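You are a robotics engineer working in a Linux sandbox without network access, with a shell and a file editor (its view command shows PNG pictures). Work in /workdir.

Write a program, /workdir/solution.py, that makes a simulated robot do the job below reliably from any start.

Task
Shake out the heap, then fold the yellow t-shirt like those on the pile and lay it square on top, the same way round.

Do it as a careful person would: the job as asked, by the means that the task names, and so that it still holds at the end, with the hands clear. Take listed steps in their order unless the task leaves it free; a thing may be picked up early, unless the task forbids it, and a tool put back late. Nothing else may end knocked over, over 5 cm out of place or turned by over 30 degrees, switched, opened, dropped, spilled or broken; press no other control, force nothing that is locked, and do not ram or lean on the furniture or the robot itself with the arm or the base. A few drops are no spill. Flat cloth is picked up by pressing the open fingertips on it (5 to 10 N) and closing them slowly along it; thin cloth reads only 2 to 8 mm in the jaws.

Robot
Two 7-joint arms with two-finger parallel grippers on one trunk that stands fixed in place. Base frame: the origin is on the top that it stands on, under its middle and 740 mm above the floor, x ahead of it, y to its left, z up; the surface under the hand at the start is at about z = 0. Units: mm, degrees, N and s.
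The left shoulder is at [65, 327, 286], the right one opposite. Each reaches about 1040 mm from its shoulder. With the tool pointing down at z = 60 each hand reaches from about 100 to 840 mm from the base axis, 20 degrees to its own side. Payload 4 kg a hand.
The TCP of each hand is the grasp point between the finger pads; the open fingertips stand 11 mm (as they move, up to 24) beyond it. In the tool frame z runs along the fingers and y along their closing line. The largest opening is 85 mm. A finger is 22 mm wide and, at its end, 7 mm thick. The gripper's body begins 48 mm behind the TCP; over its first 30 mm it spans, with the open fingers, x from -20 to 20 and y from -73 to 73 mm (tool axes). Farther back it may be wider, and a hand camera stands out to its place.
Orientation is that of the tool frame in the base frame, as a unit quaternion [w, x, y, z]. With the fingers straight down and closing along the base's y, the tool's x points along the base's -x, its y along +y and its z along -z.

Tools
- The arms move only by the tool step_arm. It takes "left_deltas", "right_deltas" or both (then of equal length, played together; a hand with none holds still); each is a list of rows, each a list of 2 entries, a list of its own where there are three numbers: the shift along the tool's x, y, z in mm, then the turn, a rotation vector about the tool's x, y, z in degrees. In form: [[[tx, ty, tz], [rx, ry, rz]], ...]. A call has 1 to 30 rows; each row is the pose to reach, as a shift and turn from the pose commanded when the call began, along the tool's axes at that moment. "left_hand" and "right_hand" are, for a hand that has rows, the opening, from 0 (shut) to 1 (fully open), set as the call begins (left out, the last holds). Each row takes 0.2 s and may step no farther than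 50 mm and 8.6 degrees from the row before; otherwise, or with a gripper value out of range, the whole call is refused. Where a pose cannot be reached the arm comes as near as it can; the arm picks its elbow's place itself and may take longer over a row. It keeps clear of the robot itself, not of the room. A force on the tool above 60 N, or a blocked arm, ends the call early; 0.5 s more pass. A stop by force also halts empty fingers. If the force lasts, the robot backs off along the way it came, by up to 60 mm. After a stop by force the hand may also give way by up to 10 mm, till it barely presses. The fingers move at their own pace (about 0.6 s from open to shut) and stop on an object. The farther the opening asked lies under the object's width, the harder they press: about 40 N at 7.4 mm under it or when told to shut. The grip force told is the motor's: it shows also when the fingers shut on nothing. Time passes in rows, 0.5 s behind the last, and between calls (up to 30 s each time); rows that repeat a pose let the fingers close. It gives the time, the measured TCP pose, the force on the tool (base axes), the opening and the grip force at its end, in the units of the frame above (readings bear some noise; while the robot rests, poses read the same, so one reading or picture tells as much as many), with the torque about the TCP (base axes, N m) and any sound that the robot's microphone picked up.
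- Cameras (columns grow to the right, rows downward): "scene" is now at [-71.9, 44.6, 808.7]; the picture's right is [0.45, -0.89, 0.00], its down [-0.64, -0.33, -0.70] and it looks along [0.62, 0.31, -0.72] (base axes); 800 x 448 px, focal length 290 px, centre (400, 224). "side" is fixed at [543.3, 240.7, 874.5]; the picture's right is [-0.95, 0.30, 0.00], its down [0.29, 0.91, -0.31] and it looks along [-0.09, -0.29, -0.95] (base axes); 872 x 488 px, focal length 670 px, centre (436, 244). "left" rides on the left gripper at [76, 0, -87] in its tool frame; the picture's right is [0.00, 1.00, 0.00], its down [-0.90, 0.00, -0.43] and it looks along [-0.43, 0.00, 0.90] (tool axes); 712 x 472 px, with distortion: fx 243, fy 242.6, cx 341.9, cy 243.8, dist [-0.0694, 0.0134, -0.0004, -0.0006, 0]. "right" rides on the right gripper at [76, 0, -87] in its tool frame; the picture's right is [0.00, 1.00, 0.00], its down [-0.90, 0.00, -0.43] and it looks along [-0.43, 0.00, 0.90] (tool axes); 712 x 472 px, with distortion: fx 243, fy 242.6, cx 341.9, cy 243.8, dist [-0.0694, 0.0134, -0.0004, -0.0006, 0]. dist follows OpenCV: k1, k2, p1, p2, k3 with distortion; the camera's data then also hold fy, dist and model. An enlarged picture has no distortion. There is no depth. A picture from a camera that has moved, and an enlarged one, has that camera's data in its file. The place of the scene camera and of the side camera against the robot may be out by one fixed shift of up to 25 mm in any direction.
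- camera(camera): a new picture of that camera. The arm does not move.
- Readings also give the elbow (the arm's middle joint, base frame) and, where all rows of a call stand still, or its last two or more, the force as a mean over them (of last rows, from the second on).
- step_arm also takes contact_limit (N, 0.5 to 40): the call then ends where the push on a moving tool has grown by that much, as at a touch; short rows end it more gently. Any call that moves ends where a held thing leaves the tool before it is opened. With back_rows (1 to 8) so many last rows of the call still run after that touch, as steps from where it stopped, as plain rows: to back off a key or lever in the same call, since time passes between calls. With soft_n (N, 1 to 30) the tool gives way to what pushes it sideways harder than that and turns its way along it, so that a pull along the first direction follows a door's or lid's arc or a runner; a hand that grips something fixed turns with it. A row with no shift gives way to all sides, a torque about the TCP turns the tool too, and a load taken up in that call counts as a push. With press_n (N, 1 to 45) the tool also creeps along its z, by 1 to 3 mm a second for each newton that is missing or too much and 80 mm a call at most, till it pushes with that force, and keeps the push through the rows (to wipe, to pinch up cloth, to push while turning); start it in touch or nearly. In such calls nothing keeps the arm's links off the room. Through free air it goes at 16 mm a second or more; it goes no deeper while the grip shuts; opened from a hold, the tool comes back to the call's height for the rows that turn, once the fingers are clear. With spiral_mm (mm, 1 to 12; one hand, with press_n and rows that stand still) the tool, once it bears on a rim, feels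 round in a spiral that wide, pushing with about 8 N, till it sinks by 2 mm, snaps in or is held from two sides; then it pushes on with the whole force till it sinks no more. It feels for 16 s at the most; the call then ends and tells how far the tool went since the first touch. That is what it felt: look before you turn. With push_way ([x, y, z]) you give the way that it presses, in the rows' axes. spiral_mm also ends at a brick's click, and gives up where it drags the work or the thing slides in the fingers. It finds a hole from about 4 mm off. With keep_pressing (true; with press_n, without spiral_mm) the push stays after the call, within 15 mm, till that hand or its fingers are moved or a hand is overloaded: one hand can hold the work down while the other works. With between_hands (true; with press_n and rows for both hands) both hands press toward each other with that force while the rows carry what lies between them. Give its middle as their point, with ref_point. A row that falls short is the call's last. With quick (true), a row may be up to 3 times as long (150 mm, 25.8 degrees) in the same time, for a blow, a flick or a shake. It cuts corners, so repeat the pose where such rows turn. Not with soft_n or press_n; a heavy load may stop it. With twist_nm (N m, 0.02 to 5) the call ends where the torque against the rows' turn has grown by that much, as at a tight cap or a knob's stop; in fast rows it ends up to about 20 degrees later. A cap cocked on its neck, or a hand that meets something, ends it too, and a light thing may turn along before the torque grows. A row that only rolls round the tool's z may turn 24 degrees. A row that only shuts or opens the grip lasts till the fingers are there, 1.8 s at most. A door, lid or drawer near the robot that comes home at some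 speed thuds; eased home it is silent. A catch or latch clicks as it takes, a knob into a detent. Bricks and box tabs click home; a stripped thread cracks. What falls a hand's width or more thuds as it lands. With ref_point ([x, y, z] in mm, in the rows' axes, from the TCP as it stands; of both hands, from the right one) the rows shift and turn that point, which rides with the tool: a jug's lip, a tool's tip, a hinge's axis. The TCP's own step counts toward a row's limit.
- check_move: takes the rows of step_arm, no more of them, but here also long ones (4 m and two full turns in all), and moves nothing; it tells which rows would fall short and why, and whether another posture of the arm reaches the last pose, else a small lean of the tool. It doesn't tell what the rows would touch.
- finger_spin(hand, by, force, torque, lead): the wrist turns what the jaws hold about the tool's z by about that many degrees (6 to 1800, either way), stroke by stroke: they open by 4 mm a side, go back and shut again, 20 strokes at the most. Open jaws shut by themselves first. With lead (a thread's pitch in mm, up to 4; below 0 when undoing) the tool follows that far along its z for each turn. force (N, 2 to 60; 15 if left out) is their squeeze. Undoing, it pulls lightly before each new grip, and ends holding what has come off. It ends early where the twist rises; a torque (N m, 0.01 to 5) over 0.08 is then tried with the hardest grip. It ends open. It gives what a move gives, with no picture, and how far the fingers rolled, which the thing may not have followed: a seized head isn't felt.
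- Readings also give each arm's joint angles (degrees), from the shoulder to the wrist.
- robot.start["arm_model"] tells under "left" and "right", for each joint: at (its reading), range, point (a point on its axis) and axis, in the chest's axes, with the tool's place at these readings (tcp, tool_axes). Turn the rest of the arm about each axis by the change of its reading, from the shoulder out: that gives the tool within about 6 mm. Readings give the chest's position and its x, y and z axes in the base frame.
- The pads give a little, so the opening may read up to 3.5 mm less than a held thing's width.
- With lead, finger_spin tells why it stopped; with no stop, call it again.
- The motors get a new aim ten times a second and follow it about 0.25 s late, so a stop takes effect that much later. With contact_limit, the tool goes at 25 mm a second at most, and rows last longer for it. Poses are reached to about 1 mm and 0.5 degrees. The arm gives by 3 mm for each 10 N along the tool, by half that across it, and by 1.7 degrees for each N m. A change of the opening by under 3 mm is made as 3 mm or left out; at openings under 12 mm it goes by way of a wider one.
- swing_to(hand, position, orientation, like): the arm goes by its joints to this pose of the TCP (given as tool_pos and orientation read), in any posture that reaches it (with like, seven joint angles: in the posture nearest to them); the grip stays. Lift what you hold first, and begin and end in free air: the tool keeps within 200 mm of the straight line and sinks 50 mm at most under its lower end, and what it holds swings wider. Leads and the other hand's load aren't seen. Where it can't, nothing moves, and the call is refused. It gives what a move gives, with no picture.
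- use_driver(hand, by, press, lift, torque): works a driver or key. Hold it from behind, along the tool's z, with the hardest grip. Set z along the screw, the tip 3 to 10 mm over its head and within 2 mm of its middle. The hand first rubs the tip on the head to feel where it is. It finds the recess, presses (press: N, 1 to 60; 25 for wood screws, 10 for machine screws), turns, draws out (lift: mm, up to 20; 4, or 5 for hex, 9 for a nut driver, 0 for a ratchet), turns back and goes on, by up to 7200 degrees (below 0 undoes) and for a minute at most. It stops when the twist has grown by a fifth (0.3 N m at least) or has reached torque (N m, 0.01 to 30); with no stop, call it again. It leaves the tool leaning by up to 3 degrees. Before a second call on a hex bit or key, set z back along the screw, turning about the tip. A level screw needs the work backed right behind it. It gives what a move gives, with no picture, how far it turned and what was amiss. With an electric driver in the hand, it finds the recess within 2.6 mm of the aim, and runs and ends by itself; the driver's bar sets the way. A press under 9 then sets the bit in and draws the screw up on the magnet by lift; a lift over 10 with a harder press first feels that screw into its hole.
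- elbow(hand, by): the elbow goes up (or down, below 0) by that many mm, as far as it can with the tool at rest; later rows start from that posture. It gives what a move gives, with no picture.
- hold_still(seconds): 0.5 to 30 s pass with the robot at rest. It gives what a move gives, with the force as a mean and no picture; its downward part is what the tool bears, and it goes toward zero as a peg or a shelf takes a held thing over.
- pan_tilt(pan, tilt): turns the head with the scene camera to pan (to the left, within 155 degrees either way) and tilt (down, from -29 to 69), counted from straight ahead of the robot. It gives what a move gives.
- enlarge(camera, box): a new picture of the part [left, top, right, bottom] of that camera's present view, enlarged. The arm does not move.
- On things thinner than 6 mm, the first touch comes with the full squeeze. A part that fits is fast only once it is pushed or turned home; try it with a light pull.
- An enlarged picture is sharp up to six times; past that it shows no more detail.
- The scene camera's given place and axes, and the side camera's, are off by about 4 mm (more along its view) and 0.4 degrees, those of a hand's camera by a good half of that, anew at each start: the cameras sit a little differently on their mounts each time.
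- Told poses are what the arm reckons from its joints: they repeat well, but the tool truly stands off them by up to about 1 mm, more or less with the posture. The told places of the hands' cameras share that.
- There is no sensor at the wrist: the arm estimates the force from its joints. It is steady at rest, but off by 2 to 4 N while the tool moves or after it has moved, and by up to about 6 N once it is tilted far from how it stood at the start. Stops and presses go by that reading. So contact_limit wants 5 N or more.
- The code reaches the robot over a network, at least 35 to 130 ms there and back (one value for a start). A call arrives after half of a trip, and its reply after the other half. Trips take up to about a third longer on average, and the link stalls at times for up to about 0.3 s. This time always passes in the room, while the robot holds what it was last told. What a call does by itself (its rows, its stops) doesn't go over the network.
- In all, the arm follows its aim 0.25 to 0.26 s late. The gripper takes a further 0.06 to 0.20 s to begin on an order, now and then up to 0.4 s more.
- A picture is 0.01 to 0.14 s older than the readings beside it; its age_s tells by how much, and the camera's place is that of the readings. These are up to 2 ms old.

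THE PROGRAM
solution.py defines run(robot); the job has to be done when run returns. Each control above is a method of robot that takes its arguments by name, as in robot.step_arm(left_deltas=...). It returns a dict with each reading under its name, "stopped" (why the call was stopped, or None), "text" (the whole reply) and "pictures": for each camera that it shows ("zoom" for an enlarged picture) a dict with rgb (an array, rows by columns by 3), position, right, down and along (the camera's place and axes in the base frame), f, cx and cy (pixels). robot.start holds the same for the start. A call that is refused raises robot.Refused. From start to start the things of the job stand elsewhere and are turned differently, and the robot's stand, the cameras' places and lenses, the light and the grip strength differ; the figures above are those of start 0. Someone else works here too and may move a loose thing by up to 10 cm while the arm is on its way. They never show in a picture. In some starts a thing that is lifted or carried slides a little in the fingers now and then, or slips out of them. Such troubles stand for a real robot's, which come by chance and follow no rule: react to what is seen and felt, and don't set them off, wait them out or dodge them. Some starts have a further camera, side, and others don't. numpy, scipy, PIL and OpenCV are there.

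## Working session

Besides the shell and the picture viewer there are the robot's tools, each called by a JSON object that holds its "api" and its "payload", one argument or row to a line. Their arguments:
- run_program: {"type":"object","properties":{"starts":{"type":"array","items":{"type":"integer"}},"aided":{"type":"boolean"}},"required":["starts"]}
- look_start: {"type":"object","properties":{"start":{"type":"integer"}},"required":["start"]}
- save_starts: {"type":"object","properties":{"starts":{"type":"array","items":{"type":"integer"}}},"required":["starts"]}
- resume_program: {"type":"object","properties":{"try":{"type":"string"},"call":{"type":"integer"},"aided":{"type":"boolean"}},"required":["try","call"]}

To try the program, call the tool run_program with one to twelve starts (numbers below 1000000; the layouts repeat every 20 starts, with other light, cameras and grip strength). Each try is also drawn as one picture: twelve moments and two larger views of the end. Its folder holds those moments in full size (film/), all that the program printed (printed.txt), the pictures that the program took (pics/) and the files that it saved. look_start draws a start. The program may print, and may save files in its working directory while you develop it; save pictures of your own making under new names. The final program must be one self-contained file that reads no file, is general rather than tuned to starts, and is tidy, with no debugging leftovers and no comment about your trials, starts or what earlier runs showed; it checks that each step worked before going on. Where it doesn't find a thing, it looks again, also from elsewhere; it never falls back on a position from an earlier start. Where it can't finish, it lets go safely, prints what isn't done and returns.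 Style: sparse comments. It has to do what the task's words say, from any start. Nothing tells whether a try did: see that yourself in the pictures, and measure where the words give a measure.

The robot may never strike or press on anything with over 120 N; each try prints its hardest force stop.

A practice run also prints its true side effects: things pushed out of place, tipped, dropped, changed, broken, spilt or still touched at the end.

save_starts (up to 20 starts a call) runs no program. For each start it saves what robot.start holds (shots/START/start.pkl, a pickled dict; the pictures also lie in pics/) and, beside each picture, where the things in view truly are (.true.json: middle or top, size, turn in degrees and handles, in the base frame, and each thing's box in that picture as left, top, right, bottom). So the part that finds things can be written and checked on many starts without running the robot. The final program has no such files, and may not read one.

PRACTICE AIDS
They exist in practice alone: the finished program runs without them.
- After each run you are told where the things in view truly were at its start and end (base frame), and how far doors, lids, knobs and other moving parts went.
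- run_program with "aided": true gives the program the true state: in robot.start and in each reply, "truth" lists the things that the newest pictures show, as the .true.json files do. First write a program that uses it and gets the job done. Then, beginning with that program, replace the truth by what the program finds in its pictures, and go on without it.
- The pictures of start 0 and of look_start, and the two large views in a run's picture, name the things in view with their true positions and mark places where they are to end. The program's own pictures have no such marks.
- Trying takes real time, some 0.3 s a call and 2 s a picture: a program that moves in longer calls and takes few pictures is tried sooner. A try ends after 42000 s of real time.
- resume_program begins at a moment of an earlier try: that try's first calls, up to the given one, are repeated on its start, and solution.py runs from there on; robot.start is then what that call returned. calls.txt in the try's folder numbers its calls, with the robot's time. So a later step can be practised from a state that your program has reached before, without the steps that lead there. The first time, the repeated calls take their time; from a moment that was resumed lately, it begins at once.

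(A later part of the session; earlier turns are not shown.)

```bash
cd /workdir && sed -n 285,400p src/job.py
```

```text
        spots = [(('alone', hand), vec(0, 0), 1), (('alone', hand), end, .5), (('low', hand), end, .5)]
        spots += [('flat', vec(x, y), .15) for x in (-110, -40, 40, 110) for y in np.linspace(tails[0][1] - 70, DRAG, 6)]
        pairs = [(end, tail) if hand == LEFT else (tail, end) for tail in tails] if hold_on else []
        plans = {h: room.place(spots + [(('pinch', h), tail, 1) for tail in tails], pairs, [1]) for h in ([OTHER[hand]] if hold_on else HANDS)}
        taker = min(plans, key=lambda h: plans[h][0] + 8 * (h == LEFT))
        line = plans[taker][1]
        log('plan tail', hand, taker, round(plans[taker][0], 1), line.origin, round(bearing(line.y)))  #DEV
        yaws = bearing(line.y) + vec(0, 180)
        yaw, _ = self.wrist(hand, yaws + (0 if hold_on else 90), line(0, 0), later=line(0, DRAG))
        self.go({hand: arms.at(hand, z=max(arms.pose[hand][2], top * .6)), OTHER[hand]: self.rest(OTHER[hand])},
                {hand: pose(line(0, 0), top, yaw)}, step=70, grip={OTHER[hand]: 85})
        arms.raise_elbow(hand)
        # The tip trails only if it is dragged as it lands.
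        self.go({hand: arms.at(hand, line(0, 330), top - 160)}, {hand: arms.at(hand, line(0, DRAG), low)})
        if not hold_on:
            self.gripping = set()
            arms.move(grip={hand: 85})
        other, centre = arms.pose[hand] if hold_on else self.rest(OTHER[taker]), line.place(np.mean(tails, 0)[:2])
        self.go({taker: arms.viewpoint(taker, centre, 280, other), OTHER[taker]: other}, step=100)
        sight = Sight([arms.picture(taker)], room, centre, 6, 300)
        dump(sight)  #DEV
        points = sight.points[line.local(sight.points)[:, 1] < DRAG - (170 if hold_on else 50)]
        if len(points) < 100:
            self.corner[hand] = None
            raise Lost('no end of the shirt lies within reach')
        far = norm(points - line(0, DRAG)) - 4 * np.maximum(room.cost(('pinch', taker), points) - 20, 0)
        spot, inward, _ = sight.end(points[far.argmax()])
        stances = [self.stance(taker, spot, options) for options in (yaws, yaws[:1], yaws[1:])]
        self.pinch({taker: max(stances, key=lambda p: min(arms.gap({taker: at_height(p, 100)}), 30))}, {taker: inward}, thickness=5, opening=46)
        self.corner[taker] = HEM if hold_on and self.corner[hand][1] > MIDDLE else SLEEVE

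    def stretch(self, z):
        """Draws the held edge taut; gives the span at which it hangs straight."""
        self.go(self.pair(middle(self.arms.pose), z, 590), step=25, contact_limit=6)
        return np.clip(self.span() - 14 - .25 * max(self.span() - 430, 0), 250, 530)

    def shake(self, z, span, size):
        centre, flick = middle(self.arms.pose), across(unit(apart(self.arms.pose))) * size
        up, down = self.pair(centre + flick, z + 1.2 * size, span - 10), self.pair(centre - flick, z - size / 3, span - 10)
        self.go(up, down, down, up, up, down, down, up, up, self.pair(centre, z, span), step=140)

    def spread(self, lay, depth, span=None, shake=45, keep=None):
        """Shakes the held shirt out and draws it down along the frame's -x, so that it trails flat; gives the span."""
        z = depth + 45
        self.carry(lay(depth * .6, 0), z, span or max(self.span() - 20, 260), lay.y)
        if span is None:
            self.shake(z, self.stretch(z), shake)
            span = self.stretch(z)
        else:
            self.shake(z, span, shake)
        log('span', round(span))  #DEV
        self.go(self.pair(lay(depth + 50, 0), depth + 10, span), step=70)
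        slack = span - max(span - 400, 0) / 7
        low = max(10, self.room.floor(np.linspace(lay(10, -span / 2), lay(10, span / 2), 30)).max())
        self.go(self.pair(lay(25, 0), low + 12, slack), self.pair(lay(0, 0), low, slack))
        self.release([h for h in HANDS if h != keep], slide=-lay.x * 42)
        return span

    def plan(self, left, right, senses, then, sag=0):
        """Where to lay the shirt by these two points, so that one of the pairs in then can be taken next; and the cost."""
        key = str((left, right, senses, then))
        if key not in self.plans:
            hung, half = hanging(left, right), norm(left - right) / 2
            depth = hung.local(OUTLINE)[:, 0].max() + sag

            def laid(point):
                x, y = hung.local(point)
                return vec(abs(x + sag * max(1 - (y / half) ** 4, 0)) - PLEAT, y, 0)

            def place(pair):
                hands = [((kind, h), p, 1) for kind, places in (('low', low), ('high', high), ('pinch', pair)) for h, p in zip(HANDS, places)]
                return self.room.place(spots + hands, [low, high, pair], senses)

            low, high = ([vec(x, s * half, z) for s in (1, -1)] for x, z in ((-20, 10), (depth + 50, depth + 10)))
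            spots = [('lie', laid(point), .25 if point[1] < 330 else .12) for point in PARTS]
            spots += [('rim', laid(point), .3 if abs(point[0]) < 210 else .1) for point in RIM]
            spots += [('taut', vec(x, y), .3) for x in (-25, 10) for y in np.linspace(-half - 20, half + 20, 9)]
            self.plans[key] = min((place([laid(point) for point in pair]) for pair in then), key=lambda plan: plan[0])
        return self.plans[key]

    def spread_by_ends(self, keep):
        """Most often these are a sleeve and the hem's far corner. One hand holds on."""
        grips = [SLEEVE if self.corner[h][1] > MIDDLE else HEM * [-1, 1] for h in HANDS]
        then = [grip if h == keep else ARM * [-1, 1] for h, grip in zip(HANDS, grips)]
        cost, lay = self.plan(*grips, (1, -1), [then], sag=50)
        log('plan ends', keep, round(cost, 1), lay.origin, round(bearing(lay.x)), lay.sense)  #DEV
        span = self.spread(lay, 370, keep=keep)
        return Shirt(self.look(lay(160, 0)), lay, span)

    def reach_cost(self, left, right):
        return sum(self.room.cost(('pinch', h), xy) for h, xy in zip(HANDS, (left, right))) + self.room.crowding(vec(left, 0), vec(right, 0))

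    def holds(self, shirt):
        return shirt.holds({h: self.arms.pose[h][:2] for h in self.gripping}) if shirt.fit > .8 else []

    def let_go(self, lay):
        if self.gripping:
            self.release(list(self.gripping), slide=-lay.x * 42)

    def take_pair(self, left, right, lay):
        """Pinches two holds, with the jaws across the line between them."""
        line, half = bearing(left.place - right.place), norm(left.point - right.point) / 2
        turn = wrap(bearing(lay.y) - 90) - wrap(line - 90)
        holds = {h: (hold, lay(0, s * half)) for h, hold, s in zip(HANDS, (left, right), (1, -1)) if hold.hand is None}
        options = []
        for yaws in itertools.product((line, line + 180), repeat=len(holds)):
            choice = [(h, hold.place, [yaw], turn, later) for (h, (hold, later)), yaw in zip(holds.items(), yaws)]
            spots = {h: self.stance(h, *rest) for h, *rest in choice}
            twists = vec(*[self.wrist(h, yaw, xy, *rest)[1] for h, xy, yaw, *rest in choice])
            options.append((twists.sum() / 100 + short(-twists, -WRIST_PLAY).sum() / 4 + short(self.arms.gap(spots), 35), spots))
        spots = min(options, key=lambda option: option[0])[1]
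        flat = all(hold.flat for hold, _ in holds.values())
        self.pinch(spots, {h: hold.inward for h, (hold, _) in holds.items()}, *((3, OPENING) if flat else (5, 44)))

    def best_pair(self, shirt, face_up):
        """The two holds by which the shirt is best laid again, the frame for that, and whether it will lie face up."""
```

```bash
cd /workdir && cat src/shirt.py src/vision.py src/devlog.py
```

```text
# ---------------------------------------------------------------- the shirt

# The flat shirt: x from its middle line, y from the hem to the collar.
HALF = np.array([(176, 0), (178, 291), (222, 276), (275, 371), (150, 438), (66, 468), (52, 479)], float)
OUTLINE = np.vstack([HALF, (0, 467), HALF[::-1] * [-1, 1]])
BODY, MIDDLE = 176.0, 238.0  # half the width, and where it is folded in half
PRINT, LETTERS, NECK = vec(0, 295), vec(0, 266), vec(0, 470)
HEM, SLEEVE, ARM, SHOULDER = vec(155, 21), vec(245, 361), vec(200, 387), vec(135, 421)
# Where the shirt can be held, and how poor a hold that is.
HOLDS = (ARM, 0), (HEM, 1), (SLEEVE, 2), (vec(155, 75), 5), (SHOULDER, 6)
WAIST = np.array([(140, MIDDLE + 3), (-140, MIDDLE + 3)])
OPENING = 38.0  # of the jaws, for a pinch
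PLEAT = OPENING / 2  # cloth that a pinch takes up on either side
SIDE_CREASE = 104.0  # from the shirt's middle line
SHEET = Grid((0, MIDDLE), 440, 3)

Hold = collections.namedtuple('Hold', 'point place inward flat flaw hand', defaults=[True, 0, None])


class Lost(Exception):
    pass


class Shape:
    """An outline that can be matched to the cloth's rim."""

    def __init__(self, polygon):
        inside = SHEET.fill(polygon)
        self.field = SHEET.res * (ndi.distance_transform_edt(~inside) - ndi.distance_transform_edt(inside))
        self.field -= np.sign(self.field) * SHEET.res / 2
        self.edge = SHEET.xy[inside & (self.field > -2)]
        self.core = SHEET.xy[::3, ::3][self.field[::3, ::3] < -12]

    def outside(self, xy):
        return ndi.map_coordinates(self.field, SHEET.cell(np.atleast_2d(xy)).T[::-1], order=1, mode='nearest')

    def match(self, rim, flaps, hinge):
        """Moves two flaps, joined loosely at the hinge's points, until their common outline runs along the rim."""
        pivot = rim.mean(0)

        def moved(p):
            turns = [np.array([way(a), way(a + 90)]) for a in p[4:]]
            return [Frame((f.origin - pivot) @ turn + pivot + shift, *f.axes @ turn) for f, turn, shift in zip(flaps, turns, (p[:2], p[2:4]))]

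        def misfit(p):
            a, b = moved(p)
            return vec(np.minimum(self.outside(a.local(rim)), self.outside(b.local(rim))), *[*(a.place(hinge) - b.place(hinge)) / 3] * 12)

        best = np.full(6, .1)
        for scale in (15, 5):
            best = optimize.least_squares(misfit, best, loss='cauchy', f_scale=scale, x_scale=10, max_nfev=30).x
        return moved(best)


FLAT = Shape(OUTLINE)


class Sight:
    """The hands' pictures merged into one view of the cloth from above, at height z."""

    def __init__(self, pics, room, centre, z, half=440):
        self.grid = grid = Grid(centre, half, 2.5)
        slant, cloth, self.ink, self.rough = np.full(grid.xy.shape[:2], np.inf), False, 0, 0
        for pic in pics:
            eye = vec(pic['position'])
            rgb, seen = look_down(pic, grid, z)
            angle = norm(grid.xy - eye[:2]) / eye[2]
            take = seen & (angle < slant) & (room.pile.sight_gap(eye, grid.xy, z) > 12)
            found = solid(yellow(rgb), 1)
            slant, cloth = np.where(take, angle, slant), np.where(take, found, cloth)
            self.ink = np.where(take, ink(rgb, found, grid.res), self.ink)
            shade = np.log(rgb[..., 0].astype(np.float32) + 5)
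            self.rough = np.where(take, cv2.GaussianBlur(shade, (0, 0), 4) - cv2.GaussianBlur(shade, (0, 0), 1), self.rough)
        self.known = np.isfinite(slant) & (room.inside(grid.xy) > 0)
        parts, _ = ndi.label(morph(cloth & self.known, cv2.MORPH_OPEN, 2))
        areas = np.bincount(parts.ravel()) * grid.res ** 2
        areas[0] = 0
        self.cloth = cloth & self.known & morph(areas[parts] > max(1200, areas.max() / 8), cv2.MORPH_DILATE, 4)
        self.bare = self.known & ~self.cloth
        rim = self.cloth & morph(self.bare, cv2.MORPH_DILATE, 1)
        self.points, self.rim = grid.xy[self.cloth], grid.xy[rim]
        self.from_rim = ndi.distance_transform_edt(~rim) * grid.res

    def read(self, image, xy):
        column, row = np.moveaxis(self.grid.cell(xy), -1, 0)
        return ndi.map_coordinates(image.astype(np.float32), np.atleast_1d(row, column), order=0)

    def traced(self, line, slack=9):
        """The share of these places that the cloth's rim runs along."""
        return np.mean((self.read(self.from_rim, line) < slack) & (self.read(self.known, line) > 0))

    def crossed(self, line, slack=14):
        """The share of these places that are in view but far from the cloth's rim."""
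        return np.mean((self.read(self.from_rim, line) > slack) & (self.read(self.known, line) > 0))

    def end(self, tip):
        """Where to pinch an end of the cloth, the direction inward, and how blunt or hidden that end is."""
        near = self.points[norm(self.points - tip) < 45]
        inward = unit(near.mean(0) - tip)
        hidden = 1 - self.read(self.bare, tip - inward * 10)[0]
        return tip + inward * 20, inward, len(near) * self.grid.res ** 2 / 300 + 30 * hidden

    def print_near(self, xy):
        """The middle of the print, if it shows near this place."""
        weights = self.ink[self.cloth] * (norm(self.points - xy) < 110)
        log('   ink', round(weights.sum() * 6.25))  #DEV
        return weights @ self.points / weights.sum() if weights.sum() * self.grid.res ** 2 > 170 else None

    def neckline(self, frame, near):
        """The middle of the front's deep neckline in this frame, if its seam shows all round."""
        seams = ndi.maximum_filter(np.clip(self.rough, 0, .02), 3) * morph(self.cloth, cv2.MORPH_ERODE, 2)
        seams = seams - np.median(seams[self.cloth])
        arc, places = way(np.linspace(198, 342, 30)).T, Grid(near, 45, 3).xy.reshape(-1, 1, 2)
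        arcs = [(arc * size) @ [way(turn), way(turn + 90)] for size in ((62, 64), (70, 62), (78, 60)) for turn in (-12, 0, 12)]
        shown = np.array([self.read(seams, frame.place(places + arc)).reshape(-1, 6, 5).mean(2) for arc in arcs])
        log('   neck', round(shown.min(2).max() * 1000, 1))  #DEV
        return places[(shown.min(2) + shown.mean(2))[1].argmax(), 0] if shown.min(2).max() > .012 else None


def hanging(left, right):
    """The shirt's frame as it hangs from these two points: y toward the left hand, x down its longer flap."""
    middle, line = (left + right) / 2, unit(left - right)
    depths = (OUTLINE - middle) @ across(line)
    return Frame(middle, across(line) * (1 if depths.max() > -depths.min() - 4 * np.sign(across(line)[1]) else -1), line)


def single(hung, point, from_crease=45, from_flap=15):
    """Whether this point lies clear of the crease and of the other flap."""
    x, y = hung.local(point)
    return abs(x) > from_crease and FLAT.outside(hung(-x, y))[0] > from_flap


class Shirt:
    """Explains a sight as the shirt, doubled over between two grips. Its frame places the flap that trails farther."""

    def __init__(self, sight, lay, span, meant=None):
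        self.sight, self.lay = sight, lay
        raster = Grid((220, 0), 390, 6)
        places = lay.place(raster.xy)
        cloth = sight.read(sight.cloth, places) > 0
        weight = sight.read(sight.known, places) * np.clip((raster.xy[..., 0] + 30) / 110, .2, 1)

        def overlap(grips, shift):
            moved, flaps = Frame(shift[:2], way(shift[2]), way(shift[2] + 90)), hanging(*grips).local(OUTLINE)
            model = raster.fill(moved.place(flaps)) | raster.fill(moved.place(flaps * [-1, 1]))
            model &= raster.xy[..., 0] > min(shift[0], -10) - 10
            return weight[model & cloth].sum() / (weight[model | cloth].sum() + 1)

        def refine(grips):
            shift, best = start, overlap(grips, start)
            for step in (16, 16, 16, 8, 8, 4):
                for change in np.vstack([np.eye(3), -np.eye(3)]) * [step, step, step / 4]:
                    score = overlap(grips, shift + change)
                    if score > best:
                        shift, best = shift + change, score
            return best, grips, shift

        ring = cv2.findContours((FLAT.field < -18).astype(np.uint8), cv2.RETR_EXTERNAL, cv2.CHAIN_APPROX_NONE)[0][0]
        ring, start = SHEET.place(ring[::8, 0]), vec(-20, 0, 0)
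        pairs = [(a, b) for a in ring[ring[:, 0] >= 0] for b in ring if abs(norm(a - b) - np.clip(span, 150, 520)) < 50]
        pairs = sorted(pairs, key=lambda grips: -overlap(grips, start))[:16] + ([meant] if meant else [])
        self.fit, self.grips, shift = max(map(refine, pairs), key=lambda r: r[0] + .05 * (r[1] is meant))
        self.hung, moved = hanging(*self.grips), Frame(shift[:2], way(shift[2]), way(shift[2] + 90))
        flaps = [lay.place(moved.place(self.hung.local(np.eye(3)[:, 1:]) * [side, 1])) for side in (1, -1)]
        self.flaps = [Frame(origin, x - origin, y - origin) for origin, x, y in flaps]
        rim = sight.rim[lay.local(sight.rim)[:, 0] > 40][::3]
        if len(rim) > 30:
            self.flaps = FLAT.match(rim, self.flaps, np.array(self.grips))
        self.frame = self.flaps[0]

    def trails(self, point):
        return self.hung.local(point)[0] > 0

    def flap(self, point):
        return self.flaps[0 if self.trails(point) else 1]

    def edge_near(self, point, radius=50):
        return self.flap(point).place(FLAT.edge[norm(FLAT.edge - point) < radius])

    def face_up(self, expected=None):
        """Whether the longer flap lies face up."""
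        if self.sight.print_near(self.flap(PRINT).place(PRINT)) is not None:
            return self.trails(PRINT)
        if single(self.hung, LETTERS, 35, 10) and self.sight.read(self.sight.cloth, self.flap(LETTERS).place(LETTERS))[0]:
            return not self.trails(LETTERS)
        if self.sight.neckline(self.flap(NECK), NECK) is not None:
            return self.trails(NECK)
        return not self.trails(NECK) if expected is None else expected

    def holds(self, held):
        """Where the shirt can be taken: parts that lie flat and clear, and the two ends that it was laid by."""
        found = []
        for point, flaw in [(p * [side, 1], flaw) for p, flaw in HOLDS for side in (1, -1)]:
            edge, flap = self.edge_near(point), self.flap(point)
            if single(self.hung, point) and self.sight.traced(edge) > .45 + self.sight.crossed(edge):
                found.append(Hold(point, flap.place(point), unit((vec(0, MIDDLE) - point) @ flap.axes), True, flaw + 3 * (not self.trails(point))))
        points = self.sight.points[self.lay.local(self.sight.points)[:, 0] < 70]
        for hand, grip, sign in zip(HANDS, self.grips, (1, -1)):
            corner = min(HEM, SLEEVE, key=lambda corner: norm(corner - np.abs(grip))) * [np.sign(grip[0]), 1]
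            if hand in held:
                found.append(Hold(grip, held[hand], None, False, (norm(corner - grip) / 35) ** 2, hand))
            elif norm(corner - grip) < 70 and len(points):
                spot, inward, blunt = self.sight.end(points[np.argmax(points @ (sign * self.lay.y - .3 * self.lay.x))])
                if blunt < 10:
                    found.append(Hold(corner, spot, inward, False, 7))
        return found

    def waist(self):
        """The two holds at the waist, if it lies flat and clear with the print on top."""
        sight, frame, core = self.sight, self.frame, FLAT.core[self.hung.local(FLAT.core)[:, 0] > 45]
        mark = sight.print_near(frame.place(PRINT))
        if mark is None or self.fit < .85 or not all(self.trails(w) and single(self.hung, w, 10, -10) for w in WAIST):
            return None
        bare = sight.read(sight.bare, frame.place(core))
        band = (np.abs(core[:, 1] - MIDDLE + 40) < 90) & (np.abs(core[:, 0]) < BODY - 15)
        seams = [frame.place(np.linspace((side * BODY, 70), (side * BODY, MIDDLE), 50)) for side in (1, -1)]
        ends = max(sight.traced(frame.place(FLAT.edge[norm(FLAT.edge - (0, y)) < 150])) for y in (0, 2 * MIDDLE))
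        log('   waist', np.round([bare.mean(), bare[band].mean(), *map(sight.traced, seams), *map(sight.crossed, seams), ends], 2).tolist(), frame.local(mark))  #DEV
        if (bare.mean() > .14 or bare[band].mean() > .04 or max(map(sight.crossed, seams)) > .45 or max(map(sight.traced, seams)) < .25
                or ends < .25 and norm(frame.local(mark) - PRINT) > 18):
            return None
        x, y = frame.local(sight.rim).T
        holds = []
        for point, side in zip(WAIST, (1, -1)):
            beyond = (side * x - BODY)[(np.abs(side * x - BODY) < 16) & (np.abs(y - MIDDLE + 25) < 45)]
            holds.append(Hold(point, frame.place(point) + side * frame.x * (np.median(beyond) if len(beyond) > 12 else 0), -side * frame.x))
        return holds


class Halved:
    """The shirt as it lies folded in half: its frame has y from the crease to the collar's middle."""

    def __init__(self, sight, lay):
        self.sight, self.frame = sight, None
        x, y = lay.local(sight.rim).T
        x, y = (c[(np.abs(x + PLEAT) < 60) & (np.abs(y) < 125)] for c in (x, y))
        self.mark = sight.print_near(lay(PRINT[1] - MIDDLE - PLEAT, 0))
        if self.mark is not None and len(x) > 40:
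            slope, offset = stats.siegelslopes(x, y)
            up = unit(lay.x - slope * lay.y)
            frame = Frame(self.mark - up * ((self.mark - lay(offset, 0)) @ up), -across(up), up)
            neck = sight.neckline(frame, NECK - (0, MIDDLE))
            self.skew = 0 if neck is None else neck[0]
            self.frame = Frame(frame(self.skew, 0), frame.x, frame.y)
            local = self.frame.local(sight.points)
            self.length = np.percentile(local[np.abs(local[:, 0]) < SIDE_CREASE, 1], 99.7)

    def edge(self, y, half):
        return self.frame.place(np.linspace((-half, y), (half, y), 60))

    def neat(self):
        sight, frame = self.sight, self.frame
        if frame is None:
            return False
        x, y = frame.local(sight.points).T
        sides = frame.place(np.array([(side * (SIDE_CREASE + 22), y) for side in (1, -1) for y in range(15, 200, 10)]))
        plain = (np.abs(x) < SIDE_CREASE - 8) & (y > 12) & (y < 200) & (np.hypot(x, y - MIDDLE) > 82) & ((np.abs(x) > 70) | (y > 128))
        wrinkled, narrow = np.mean(sight.rough[sight.cloth][plain] > .03), sight.read(sight.bare, sides).mean()
        crease, hem = sight.crossed(self.edge(0, SIDE_CREASE + 15), 9), sight.crossed(self.edge(self.length - 10, SIDE_CREASE), 16)
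        log('   halved', frame.origin, round(bearing(frame.y)), 'length', round(self.length), 'skew', self.skew, 'mark', frame.local(self.mark)[1].round(), np.round([narrow, crease, hem, wrinkled, np.percentile(sight.rough[sight.cloth][plain], 98)], 3).tolist())  #DEV
        return (abs(self.length - MIDDLE - 4) < 17 and abs(frame.local(self.mark)[1] + MIDDLE - PRINT[1]) < 13
                and abs(self.skew) < 22 and narrow < .1 and crease < .2 and hem < .4 and wrinkled < .05)
# ---------------------------------------------------------------- pictures

def project(pic, pts):
    d = np.asarray(pts, float) - pic['position']
    z = d @ pic['along']
    x, y = d @ pic['right'] / np.maximum(z, 1), d @ pic['down'] / np.maximum(z, 1)
    ok = z > 10
    if pic.get('dist') is not None:
        k1, k2, p1, p2, k3 = pic['dist']
        r = np.minimum(x * x + y * y, 5)
        ok &= r < 5
        s = 1 + r * (k1 + r * (k2 + r * k3))
        x, y = x * s + 2 * p1 * x * y + p2 * (r + 2 * x * x), y * s + p1 * (r + 2 * y * y) + 2 * p2 * x * y
    u, v = pic['cx'] + pic['f'] * x, pic['cy'] + pic.get('fy', pic['f']) * y
    return np.where(ok, u, -1e4), np.where(ok, v, -1e4)


def sample(pic, pts, image=None):
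    """The picture's values at these places, and whether each is in view."""
    image = pic['rgb'] if image is None else image
    u, v = project(pic, pts)
    seen = (u > 1) & (v > 1) & (u < image.shape[1] - 1) & (v < image.shape[0] - 1)
    u, v = (np.clip(c - .5, -9, 9999).astype(np.float32) for c in (u, v))
    return cv2.remap(image, u, v, cv2.INTER_LINEAR, borderMode=cv2.BORDER_REPLICATE), seen


class Grid:
    """A level raster: columns along the heading, rows along the heading plus 90 degrees."""

    def __init__(self, centre, half, res, heading=0.0):
        self.centre, self.res = np.array(centre[:2], float), res
        self.axes = np.array([way(heading), way(heading + 90)])
        self.n = int(half / res)
        k = np.arange(-self.n, self.n + 1)
        self.xy = self.place(np.stack(np.meshgrid(k, k), -1) + self.n)

    def place(self, cell):
        return self.centre + (np.asarray(cell, float) - self.n) * self.res @ self.axes

    def cell(self, xy):
        return (np.asarray(xy, float)[..., :2] - self.centre) @ self.axes.T / self.res + self.n

    def at(self, z):
        return np.dstack([self.xy, np.broadcast_to(z, self.xy.shape[:2])])

    def fill(self, polygon):
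        mask = np.zeros(self.xy.shape[:2], np.uint8)
        return cv2.fillPoly(mask, [np.round(self.cell(polygon) * 8).astype(np.int32)], 1, shift=3) > 0


def disc(radius):
    n = 2 * int(round(radius)) + 1
    return cv2.getStructuringElement(cv2.MORPH_ELLIPSE, (n, n))


def morph(mask, op, radius):
    return cv2.morphologyEx(mask.astype(np.uint8), op, disc(radius)) > 0


def hsv(rgb):
    return np.moveaxis(cv2.cvtColor(rgb.astype(np.float32) / 255, cv2.COLOR_RGB2HSV), -1, 0)


def yellow(rgb):
    hue, saturation, value = hsv(rgb)
    return (hue > 27) & (hue < 64) & (saturation > .4) & (value > .12)


def on_hand(pic):
    return pic.get('dist') is not None


def covered(pic):
    """Pixels of a hand camera's picture that its own gripper or the other arm covers."""
    rows, cols = pic['rgb'].shape[:2]
    x, y = np.meshgrid((np.arange(cols) - pic['cx']) / pic['f'], (np.arange(rows) - pic['cy']) / pic['f'])
    fingers = (np.abs(x) > .28 - .25 * (y - .1)) & (np.abs(x) < .52 + 1.6 * (y - .1)) & (y > .08)
    mask = ((fingers | (y > .55)) & on_hand(pic)).astype(np.uint8)
    for centre, radius in zip(*pic.get('other arm', ())):
        u, v = project(pic, centre)
        if u > -1e4:
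            cv2.circle(mask, (int(u), int(v)), int(1.15 * radius * pic['f'] / ((centre - pic['position']) @ pic['along'])), 1, -1)
    return mask


def look_down(pic, grid, z):
    """The picture laid on a level at height z, and where it shows that level."""
    rgb, seen = sample(pic, grid.at(z))
    hidden, _ = sample(pic, grid.at(z), covered(pic))
    return rgb, seen & (hidden == 0)


def find_table(pics):
    """The table's outline, as the outward normals of its four edges and their offsets."""
    grid = Grid((250, 0), 900, 4)
    near = norm(grid.xy - (220, 0)) < 220
    votes, slopes = [], []
    for pic in pics:
        rgb, seen = look_down(pic, grid, 0)
        seen &= ~morph(yellow(rgb), cv2.MORPH_DILATE, 4) & (norm(grid.xy - pic['position'][:2]) < 1.6 * pic['position'][2])
        if (near & seen).sum() < 300:
            continue
        log = np.log(pic['rgb'].astype(np.float32) + 10)
        grey = log.mean(2)
        grain = cv2.medianBlur(np.abs(cv2.GaussianBlur(grey, (0, 0), .7) - cv2.GaussianBlur(grey, (0, 0), 2)), 5)
        tone = np.dstack([cv2.GaussianBlur(log - grey[..., None], (0, 0), 1.2), grey * .1, np.minimum(grain, .02) * 3])
        tone = np.dstack([sample(pic, grid.at(0), tone[..., i].copy())[0] for i in range(5)])
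        apart = norm(tone - np.median(tone[near & seen], axis=0))
        votes.append(np.where(seen, np.clip(2 - apart / .03, 0, 1), np.nan))
        if on_hand(pic):
            slopes.append((seen, np.gradient(ndi.gaussian_filter(tone[..., :4], (1, 1, 0)), axis=(1, 0))))
    known = np.isfinite(votes).any(0)
    places, top = grid.xy[known], np.nanmean(np.array(votes)[:, known], 0) - .6

    def outline(heading):
        normals = np.array([way(heading + 90 * k) for k in range(4)])
        reach = places[::3] @ normals.T
        offsets, total = np.full(4, 200.0), 0
        for k in list(range(4)) * 3:
            within = np.delete(reach < offsets, k, 1).all(1)
            gain = np.cumsum(np.bincount(((reach[within, k] + 2000) / 4).astype(int), top[::3][within], 1000))
            offsets[k], total = (550 + gain[550:].argmax() + 1) * 4 - 2000, gain[550:].max()
        return total, heading, offsets

    def first_edge(heading, offsets, k):
        """The innermost straight step in tone that the hands' pictures share."""
        normals = np.array([way(heading + 90 * i) for i in range(4)])
        reach = grid.xy @ normals.T
        within = np.delete(reach < offsets - 20, k, 2).all(2) & (reach[..., k] > 200)
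        steps = []
        for seen, (dx, dy) in slopes:
            line = (reach[within & seen, k] / 3).astype(int)
            slope = (dx * normals[k, 0] + dy * normals[k, 1])[within & seen]
            count = np.bincount(line, minlength=600)
            steps.append(np.where(count > 25, norm(np.stack([np.bincount(line, s, 600) for s in slope.T], 1)) / (count + 1), np.nan))
        shared = np.isfinite(steps).sum(0) > 1
        step = np.zeros(600)
        step[shared] = np.exp(np.nanmean(np.log(np.array(steps)[:, shared] + 1e-4), 0))
        step[int(offsets[k] / 3) + 12:] = 0
        if step.max() < .003:
            return 0, offsets[k]
        first = np.argmax(step > max(.003, .5 * step.max()))
        return step.max(), (first + step[first:first + 6].argmax() + .5) * 3

    _, heading, offsets = max((outline(a) for a in np.arange(0, 90, 3.0)), key=lambda o: o[0])
    edges = {turn: np.array([first_edge(turn, offsets, k) for k in range(4)]) for turn in heading + np.arange(-3, 3.1, 1)}
    heading = max(edges, key=lambda turn: edges[turn][:, 0].sum())
    return np.array([way(heading + 90 * k) for k in range(4)]), edges[heading][:, 1]


import time, pickle, sys, traceback
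np.set_printoptions(precision=0, suppress=True, linewidth=200)
LOGFILE = None; SNAP = True
def log(*a):
    global LOGFILE
    LOGFILE = LOGFILE or open('log.txt', 'w')
    print(*a, file=LOGFILE, flush=True)
class Logged:
    def __init__(s, robot):
        s.r = robot; s.start = robot.start; s.Refused = robot.Refused; s.t0 = time.time(); s.n = 0; s.truth = None; s.P_ = None
        s.keep(robot.start)
    def keep(s, r):
        T = [t for t in r.get('truth') or [] if 'own_corners' in t]
        if T: s.truth = T[0]
        P = [(np.round(t['centre'][:2]).tolist(), t.get('yaw')) for t in r.get('truth') or [] if t['name'].startswith('folded') and t['centre'][2] > 20]
        if P and P != getattr(s, 'P_', None): s.P_ = P; log('   TRUE PILE', P)
        return bool(T)
    def __getattr__(s, name):
        def call(**kw):
            L = getattr(s.r, name)(**kw); s.n += 1
            who = [f.name for f in traceback.extract_stack()[:-1] if f.name[0] not in '<_' and f.name not in ('move', 'picture', 'call', 'run', 'swing', 'go')][-2:]
            if name in ('camera', 'enlarge'):
                if s.keep(L): log(f"  #{s.n} {name} {kw['camera']} truth", np.array(s.truth['own_corners']).astype(int).tolist(), np.array(s.truth['neck']).astype(int).tolist(), s.truth['lies_open'], s.truth['top_z'], 'C', np.array(s.truth['corners']).astype(int).tolist())
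                else: log(f"  #{s.n} {name} {kw['camera']}")
            elif name == 'check_move': log(f"  #{s.n} check", {k: v for k, v in L.items() if k != 'pictures'})
            elif 'time' in L:
                ex = [l for l in L['text'].split('\n') if not l.startswith(('left_', 'right_', 'chest', 'head', 'time', 'left joints', 'right joints'))]
                n = len(kw.get('left_deltas') or kw.get('right_deltas') or [])
                hs = [h for h in ('left', 'right') if h + '_deltas' in kw or kw.get('hand') == h]
                log(f"  #{s.n} t={L['time']} {'/'.join(who)} {name if name != 'step_arm' else n}", *[f"{h[0].upper()}{vec(L[h+'_tool_pos'])} F{vec(L[h+'_ft_force'])} w{L[h+'_grip_width']} q{vec(L[h+'_joint angles'])}" for h in hs], 'STOP ' + str(L['stopped']) if L['stopped'] else '', 'NOTE ' + str(ex) if ex else '')
                if SNAP and name == 'step_arm' and (who[-1] in ('spread', 'shake', 'stack', 'take_tail') and n > 4):
                    for c in ['side' if 'side' in s.start['pictures'] else 'scene'] + (hs[:1] if who[-1] == 'stack' else []): s.camera(camera=c)
            return L
        return call
DUMPS = [0]
def dump(sight):
    im = np.dstack([sight.known * 90 + sight.ink * 160, sight.known * 90 + sight.cloth * 120 - sight.ink * 200, sight.known * 90 + sight.cloth * 160 - sight.ink * 200]).clip(0, 255).astype(np.uint8)
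    DUMPS[0] += 1; cv2.imwrite(f'sight{DUMPS[0]:02d}.png', np.ascontiguousarray(im[::-1, ::-1].transpose(1, 0, 2))); log('   sight', DUMPS[0], sight.grid.centre)
```

```bash
cd /workdir && grep -v '^  #' /tmp/m0/log.txt | cut -c1-220 | head -60; echo ......; grep -v '^  #' /tmp/m16/log.txt | cut -c1-220 | head -70
```

```text
pile [329. 371.] 149 [201. 229.] 36.0 table [662. 266. 440. 536.] 45.0
      mock miss left [590. 211. 450.]
felt [329. 371.  41.] [0. 0. 0.]
      mock grip right [34. 71.] 1 face 1.0
plan tail right right 0.0 [ 160. -190.] 35
   sight 1 [393. -27.]
      mock grip right [-135.  418.] 1 face 1.0
plan tail right left 0.0 [320. 220.] -90
   sight 2 [320.  20.]
      mock grip left [161.  20.] 1 face 1.0
plan ends right 0.3 [320. -70.] 5 1.0
span 473
   sight 3 [479. -56.]
   ink 0
   neck 0.0
shirt fit 0.97 [159.  37.] [-141.  421.] up False [135. 421.] [155.  21.]e [-141.  421.]right
   ink 0
   pairs
      mock grip right [-33. 231.] 10 face 1.0
plan tail right right 0.0 [ 140. -160.] 30
   sight 4 [387. -18.]
      mock grip right [197. 272.] 1 face 1.0
plan tail right left 0.3 [300. 220.] -85
   sight 5 [317.  21.]
      mock grip left [-252.  360.] 1 face 1.0
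plan ends right 1.1 [320. -70.] 5 1.0
span 473
   sight 6 [479. -56.]
   ink 638
shirt fit 0.95 [129.  19.] [-189.  397.] up True [200. 387.] [245. 361.] [135. 421.] [155.  21.]e [-189.  397.]right
   ink 638
   pairs 5.2[200. 387.][-189.  397.]1
      mock grip left [-99.  22.] 9 face -1.0
span 414
   sight 7 [444.  32.]
   ink 0
   neck 0.0
shirt fit 0.98 [105.  19.] [-192.  307.] up True [200. 387.] [245. 361.] [155.  75.] [135. 421.] [155.  21.]e
   ink 0
   pairs 10.1[155.  75.][200. 387.]1 11.6[155.  21.][200. 387.]1
      mock grip left [-154.   77.] 8 face -1.0
      mock grip right [-198.  385.] 9 face -1.0
span 315
   sight 8 [486. -39.]
   ink 0
shirt fit 0.97 [155.  75.] [200. 387.] up False [-155.   21.] [-155.   75.] [135. 421.] [155.  21.]e [245. 361.]e
   ink 0
   pairs 20.5[-155.   21.][155.  21.]1 22.6[155.  21.][245. 361.]1
      mock grip left [154.  22.] 14 face -1.0
      mock grip right [-121.   11.] 8 face -1.0
span 328
LOST the cloth slipped out
plan tail right right 0.0 [ 350. -400.] 100
   sight 9 [ 301. -119.]
      mock grip right [135. 418.] 1 face 1.0
plan tail right left 0.1 [600. 160.] -125
   sight 10 [485.  -4.]
      mock grip left [-161.   20.] 1 face 1.0
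plan ends right 0.8 [ 300. -100.] 10 1.0
span 473
......
pile [ 447. -184.] 48 [201. 229.] 36.0 table [476. 440. 322. 664.] 45.0
      mock miss right [ 590. -211.  450.]
felt [ 447. -184.   41.] [0. 0. 0.]
      mock grip right [-99. 116.] 1 face -1.0
plan tail right right 0.5 [ 510. -190.] -130
   sight 1 [ 327. -408.]
      mock grip right [252. 360.] 1 face 1.0
plan tail right left 1.0 [480. 260.] -130
   sight 2 [351. 107.]
      mock grip left [-161.   20.] 1 face 1.0
plan ends right 36.4 [190. 140.] -10 1.0
span 503
   sight 3 [348. 112.]
   ink 4318
shirt fit 0.97 [153.  19.] [-237.  370.] up True [200. 387.] [135. 421.] [-135.  421.] [155.  21.]e [-237.  370.]right
   ink 4318
   pairs 20.1[200. 387.][-237.  370.]1 21.9[135. 421.][-237.  370.]1 22.3[200. 387.][-135.  421.]1 33.4[155.  21.][200. 387.]1
      mock grip left [-198.  385.] 10 face 1.0
span 445
   sight 4 [ 478. -193.]
   ink 3051
shirt fit 0.83 [200. 387.] [-237.  370.] up True [155.  21.] [155.  75.]
   ink 3051
   pairs
      mock grip left [-154.   22.] 10 face 1.0
plan tail left right 4.7 [ 270. -170.] 95
   sight 5 [253.  29.]
      mock grip right [135. 418.] 1 face 1.0
plan ends left 38.5 [190. 140.] -10 1.0
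span 475
   sight 6 [348. 112.]
   ink 3140
shirt fit 0.96 [153.  19.] [-141.  421.] up True [200. 387.] [245. 361.] [-245.  361.] [135. 421.] [153.  19.]left
   ink 3140
   pairs 21.0[153.  19.][200. 387.]1 28.0[200. 387.][-245.  361.]1 29.5[153.  19.][245. 361.]1 38.1[245. 361.][-245.  361.]1
      mock grip right [-198.  385.] 11 face 1.0
span 387
   sight 7 [440. -90.]
   ink 0
   neck 0.0
shirt fit 0.96 [153.  19.] [200. 387.] up True [-200.  387.] [-155.   21.] [-245.  361.] [-155.   75.] [135. 421.] [-135.  421.] [245. 361.]e
   ink 0
   pairs 15.2[-155.   21.][-200.  387.]1 21.1[-155.   75.][-200.  387.]1 22.5[-155.   21.][-245.  361.]1 26.2[-200.  387.][135. 421.]1
      mock grip left [154.  22.] 8 face 1.0
      mock grip right [198. 385.] 8 face 1.0
span 369
   sight 8 [477. -79.]
   ink 0
   neck 0.0
shirt fit 0.96 [-155.   21.] [-200.  387.] up True [200. 387.] [155.  21.] [245. 361.] [155.  75.] [135. 421.] [-135.  421.] [-245.  361.]e
   ink 0
   pairs 23.0[155.  21.][200. 387.]1 26.1[155.  75.][200. 387.]1 30.9[155.  21.][245. 361.]1 39.1[155.  75.][245. 361.]1
      mock grip left [-154.   22.] 10 face 1.0
      mock grip right [-198.  385.] 9 face 1.0
span 369
   sight 9 [439. -90.]
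   ink 0
   neck 0.0
shirt fit 0.96 [155.  21.] [200. 387.] up True [-200.  387.] [-155.   21.] [-245.  361.] [-155.   75.] [135. 421.] [-135.  421.] [245. 361.]e
   ink 0
   pairs 15.2[-155.   21.][-200.  387.]1 21.1[-155.   75.][-200.  387.]1 22.5[-155.   21.][-245.  361.]1 26.2[-200.  387.][135. 421.]1
      mock grip left [154.  22.] 9 face 1.0
      mock grip right [198. 385.] 8 face 1.0
span 369
   sight 10 [477. -79.]
   ink 0
   neck 0.0
shirt fit 0.96 [-155.   21.] [-200.  387.] up True [200. 387.] [155.  21.] [245. 361.] [155.  75.] [135. 421.] [-135.  421.] [-245.  361.]e
   ink 0
   pairs 23.0[155.  21.][200. 387.]1 26.1[155.  75.][200. 387.]1 30.9[155.  21.][245. 361.]1 39.1[155.  75.][245. 361.]1
```

```bash
cd /workdir && grep -n "'lie'" -A3 old/src_016/room.py old/src_016/job.py | cut -c1-220; ls tools runs; cat tools/allsim.sh; sed -n 1,200p tools/mock.py 2>/dev/null | head -250
```

```text
old/src_016/room.py:132:        maps = {'lie': .07 * short(edge, 5) + .3 * short(edge, -110) + .25 * short(beside, 20) + .5 * short(posts, 0) + roomy,
old/src_016/room.py-133-                'flat': short(edge, 8) + short(beside, 22) + short(posts, 15) + roomy,
old/src_016/room.py-134-                'taut': short(beside, 22) + short(posts, 0)}
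old/src_016/room.py-135-        for h in HANDS:
--
old/src_016/job.py:354:            spots = [('lie', laid(point), .25 if point[1] < 330 else .12) for point in PARTS]
old/src_016/job.py-355-            spots += [('taut', vec(x, y), .3) for x in (-25, 10) for y in np.linspace(-half - 20, half + 20, 9)]
old/src_016/job.py-356-            self.plans[key] = min((place([laid(point) for point in pair]) for pair in then), key=lambda plan: plan[0])
old/src_016/job.py-357-        return self.plans[key]
runs:
002_start0
003_start0
003_start15
003_start4
003_start8
004_start0
004_start1
004_start10
004_start11
004_start12
004_start13
004_start15
004_start18
004_start2
004_start3
004_start7
004_start9
005_start0
005_start1
005_start2
005_start3
005_start4
005_start5
005_start6
005_start7
005_start8
005_start9
006_start14
006_start16
006_start18
006_start19
006_start26
006_start36
007_start0
007_start12
007_start18
007_start2
007_start4
007_start7
008_start0
009_start0
010_start0
011_start100
011_start101
011_start103
011_start105
011_start106
011_start109
012_start120
012_start124
012_start129
012_start136
013_start124
013_start129
014_start120
014_start124
014_start129
014_start132
014_start136
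014_start137
015_start140
015_start141
015_start142
016_start200
016_start201
016_start202
016_start203
016_start204
016_start206
016_start207
016_start208
016_start209
016_start212
016_start215
016_start217

tools:
allsim.sh
brief.sh
cases.pkl
cases.py
coll.py
crop.py
drift.py
emu.py
ends.py
env.py
final.py
fits.py
geo.py
landing.py
layouts.py
lays.py
looks.py
mock.py
plans.py
reach.py
sheet.py
sim.py
simx.py
sub.py
t_lay.py
t_mock.py
t_pile.py
t_table.py
tables.pkl
tails.py
tops.py
#!/bin/bash
# usage: allsim.sh list...
export OMP_NUM_THREADS=1 OPENBLAS_NUM_THREADS=1
cd /workdir; printf '%s\n' "$@" | xargs -P2 -n1 python tools/sim.py 2>&1 | grep -v '^Not done' | cut -c1-420
"Kinematic stand-in for the robot: checks row limits and reach."
import sys,pickle,numpy as np; sys.path.insert(0,'/workdir/src')
from lib0 import Arm,Rot
class Refused(Exception): pass
class Mock:
    Refused=Refused
    def __init__(s,i):
        s.start=pickle.load(open(f'/workdir/shots/{i}/start.pkl','rb'))
        import json
        T={}
        for c in ('scene','left','right'):
            for t in json.load(open(f'/workdir/shots/{i}/pics/000_{c}.true.json'))['things']: T[tuple(t['centre'])]=t
        s.start['truth']=list(T.values())
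        s.A={h:Arm(s.start['arm_model'][h],np.array(s.start['chest position'])) for h in('left','right')}
        s.q={h:np.radians(s.start[h+'_joint angles']) for h in s.A}; s.w={h:85. for h in s.A}; s.t=0; s.bad=[]; s.minsep=1e9
    def read(s,text=''):
        L={'time':round(s.t,1),'stopped':None,'text':'time'+text,'pictures':{}}
        for h,a in s.A.items():
            p,R,P,_=a.fk(s.q[h])
            L[h+'_tool_pos']=np.round(p,1).tolist(); L[h+'_orientation']=np.round(np.roll(Rot.from_matrix(R).as_quat(),1),3).tolist()
            L[h+'_ft_force']=[0,0,0]; L[h+'_grip_width']=s.w[h]; L[h+'_grip_force']=0; L[h+'_joint angles']=np.degrees(s.q[h]).round(1).tolist(); L[h+'_elbow']=P[3].tolist()
        return L
    def swing_to(s,hand,position,orientation,like=None):
        q,e=s.A[hand].ik(np.array(position),Rot.from_quat(np.roll(orientation,-1)),np.radians(like),200)
        if e>2: raise Refused('swing')
        if np.abs(np.degrees(q)-like).max()>8: print('like differs',np.degrees(q),like)
        s.q[hand]=q; s.t+=3; return s.read()
    def sep(s):
        pts={}
        for h,a in s.A.items():
            p,R,P,_=a.fk(s.q[h]); c=[]
            for A,B,r in((P[1],P[3],48),(P[3],P[5],45),(P[5],p-R[:,2]*110,45),(p-R[:,2]*110,p-R[:,2]*48,40),(p-R[:,2]*48,p,12)):
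                c+=[np.r_[A+(B-A)*k,r] for k in np.linspace(0,1,8)]
            c+=[np.r_[p+R@[76,0,-87],25],np.r_[p+R@[55,0,-160],30]]+[np.r_[p+R@[0,k*(25+s.w[h]*.35),-50],20] for k in(-1,1)]
            pts[h]=np.array(c)
        a,b=pts['left'],pts['right']
        d=(np.linalg.norm(a[:,None,:3]-b[None,:,:3],axis=2)-a[:,None,3]-b[None,:,3]).min()
        mast=np.array([[0,0,50],[40,0,100],[0,0,150]]+[[-z*.08,0,z] for z in range(200,850,50)])
        m=min((np.linalg.norm(c[:,None,:3]-mast[None],axis=2)-c[:,None,3]-45).min() for c in(a,b))
        return d,m
    def step_arm(s,**kw):
        hs=[h for h in s.A if h+'_deltas' in kw]; n=len(kw[hs[0]+'_deltas']); assert 1<=n<=30
        k=3 if kw.get('quick') else 1; txt=''
        assert not(kw.get('quick') and ('press_n' in kw or 'soft_n' in kw))
        base={h:s.A[h].fk(s.q[h])[:2] for h in hs}; prev={h:(np.zeros(3),Rot.identity()) for h in hs}
        for h in s.A:
            if h+'_hand' in kw: assert h in hs and 0<=kw[h+'_hand']<=1; s.w[h]=max(4.,85*kw[h+'_hand'])
        for i in range(n):
            dt=.2
            for h in hs:
                assert len(kw[h+'_deltas'])==n
                t,r=kw[h+'_deltas'][i]; t=np.array(t); r=Rot.from_rotvec(r,degrees=True)
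                if np.linalg.norm(t-prev[h][0])>50*k or np.degrees((prev[h][1].inv()*r).magnitude())>8.6*k: raise Refused(f'row {i} {np.linalg.norm(t-prev[h][0])} {np.degrees((prev[h][1].inv()*r).magnitude())}')
                prev[h]=(t,r); p,R=base[h]
                q0=s.q[h].copy(); q=q0.copy(); q[2]*=.8
                q,e=s.A[h].ik(p+R@t,Rot.from_matrix(R)*r,q)
                dt=max(dt,np.degrees(np.abs(q-q0)).max()/60); s.q[h]=q
                if e>3: txt+=f'\n{h} short row {i} by {e:.0f} q {np.degrees(q).round()}'
            s.t+=dt
            d,m=s.sep()
            if d<10 or m<10: txt+=f'\nrow {i} close: arms {d:.0f} mast {m:.0f}'
            if txt: break
        if txt: s.bad.append(txt)
        s.t+=.5; return s.read(txt)
    def pan_tilt(s,**kw): s.t+=1.5; return s.read()
    def hold_still(s,seconds): s.t+=seconds; return s.read()
    def camera(s,camera): return {'pictures':{camera:s.start['pictures'][camera]},'text':''}
    def enlarge(s,camera,box): return {'pictures':{'zoom':s.start['pictures'][camera]},'text':''}
```

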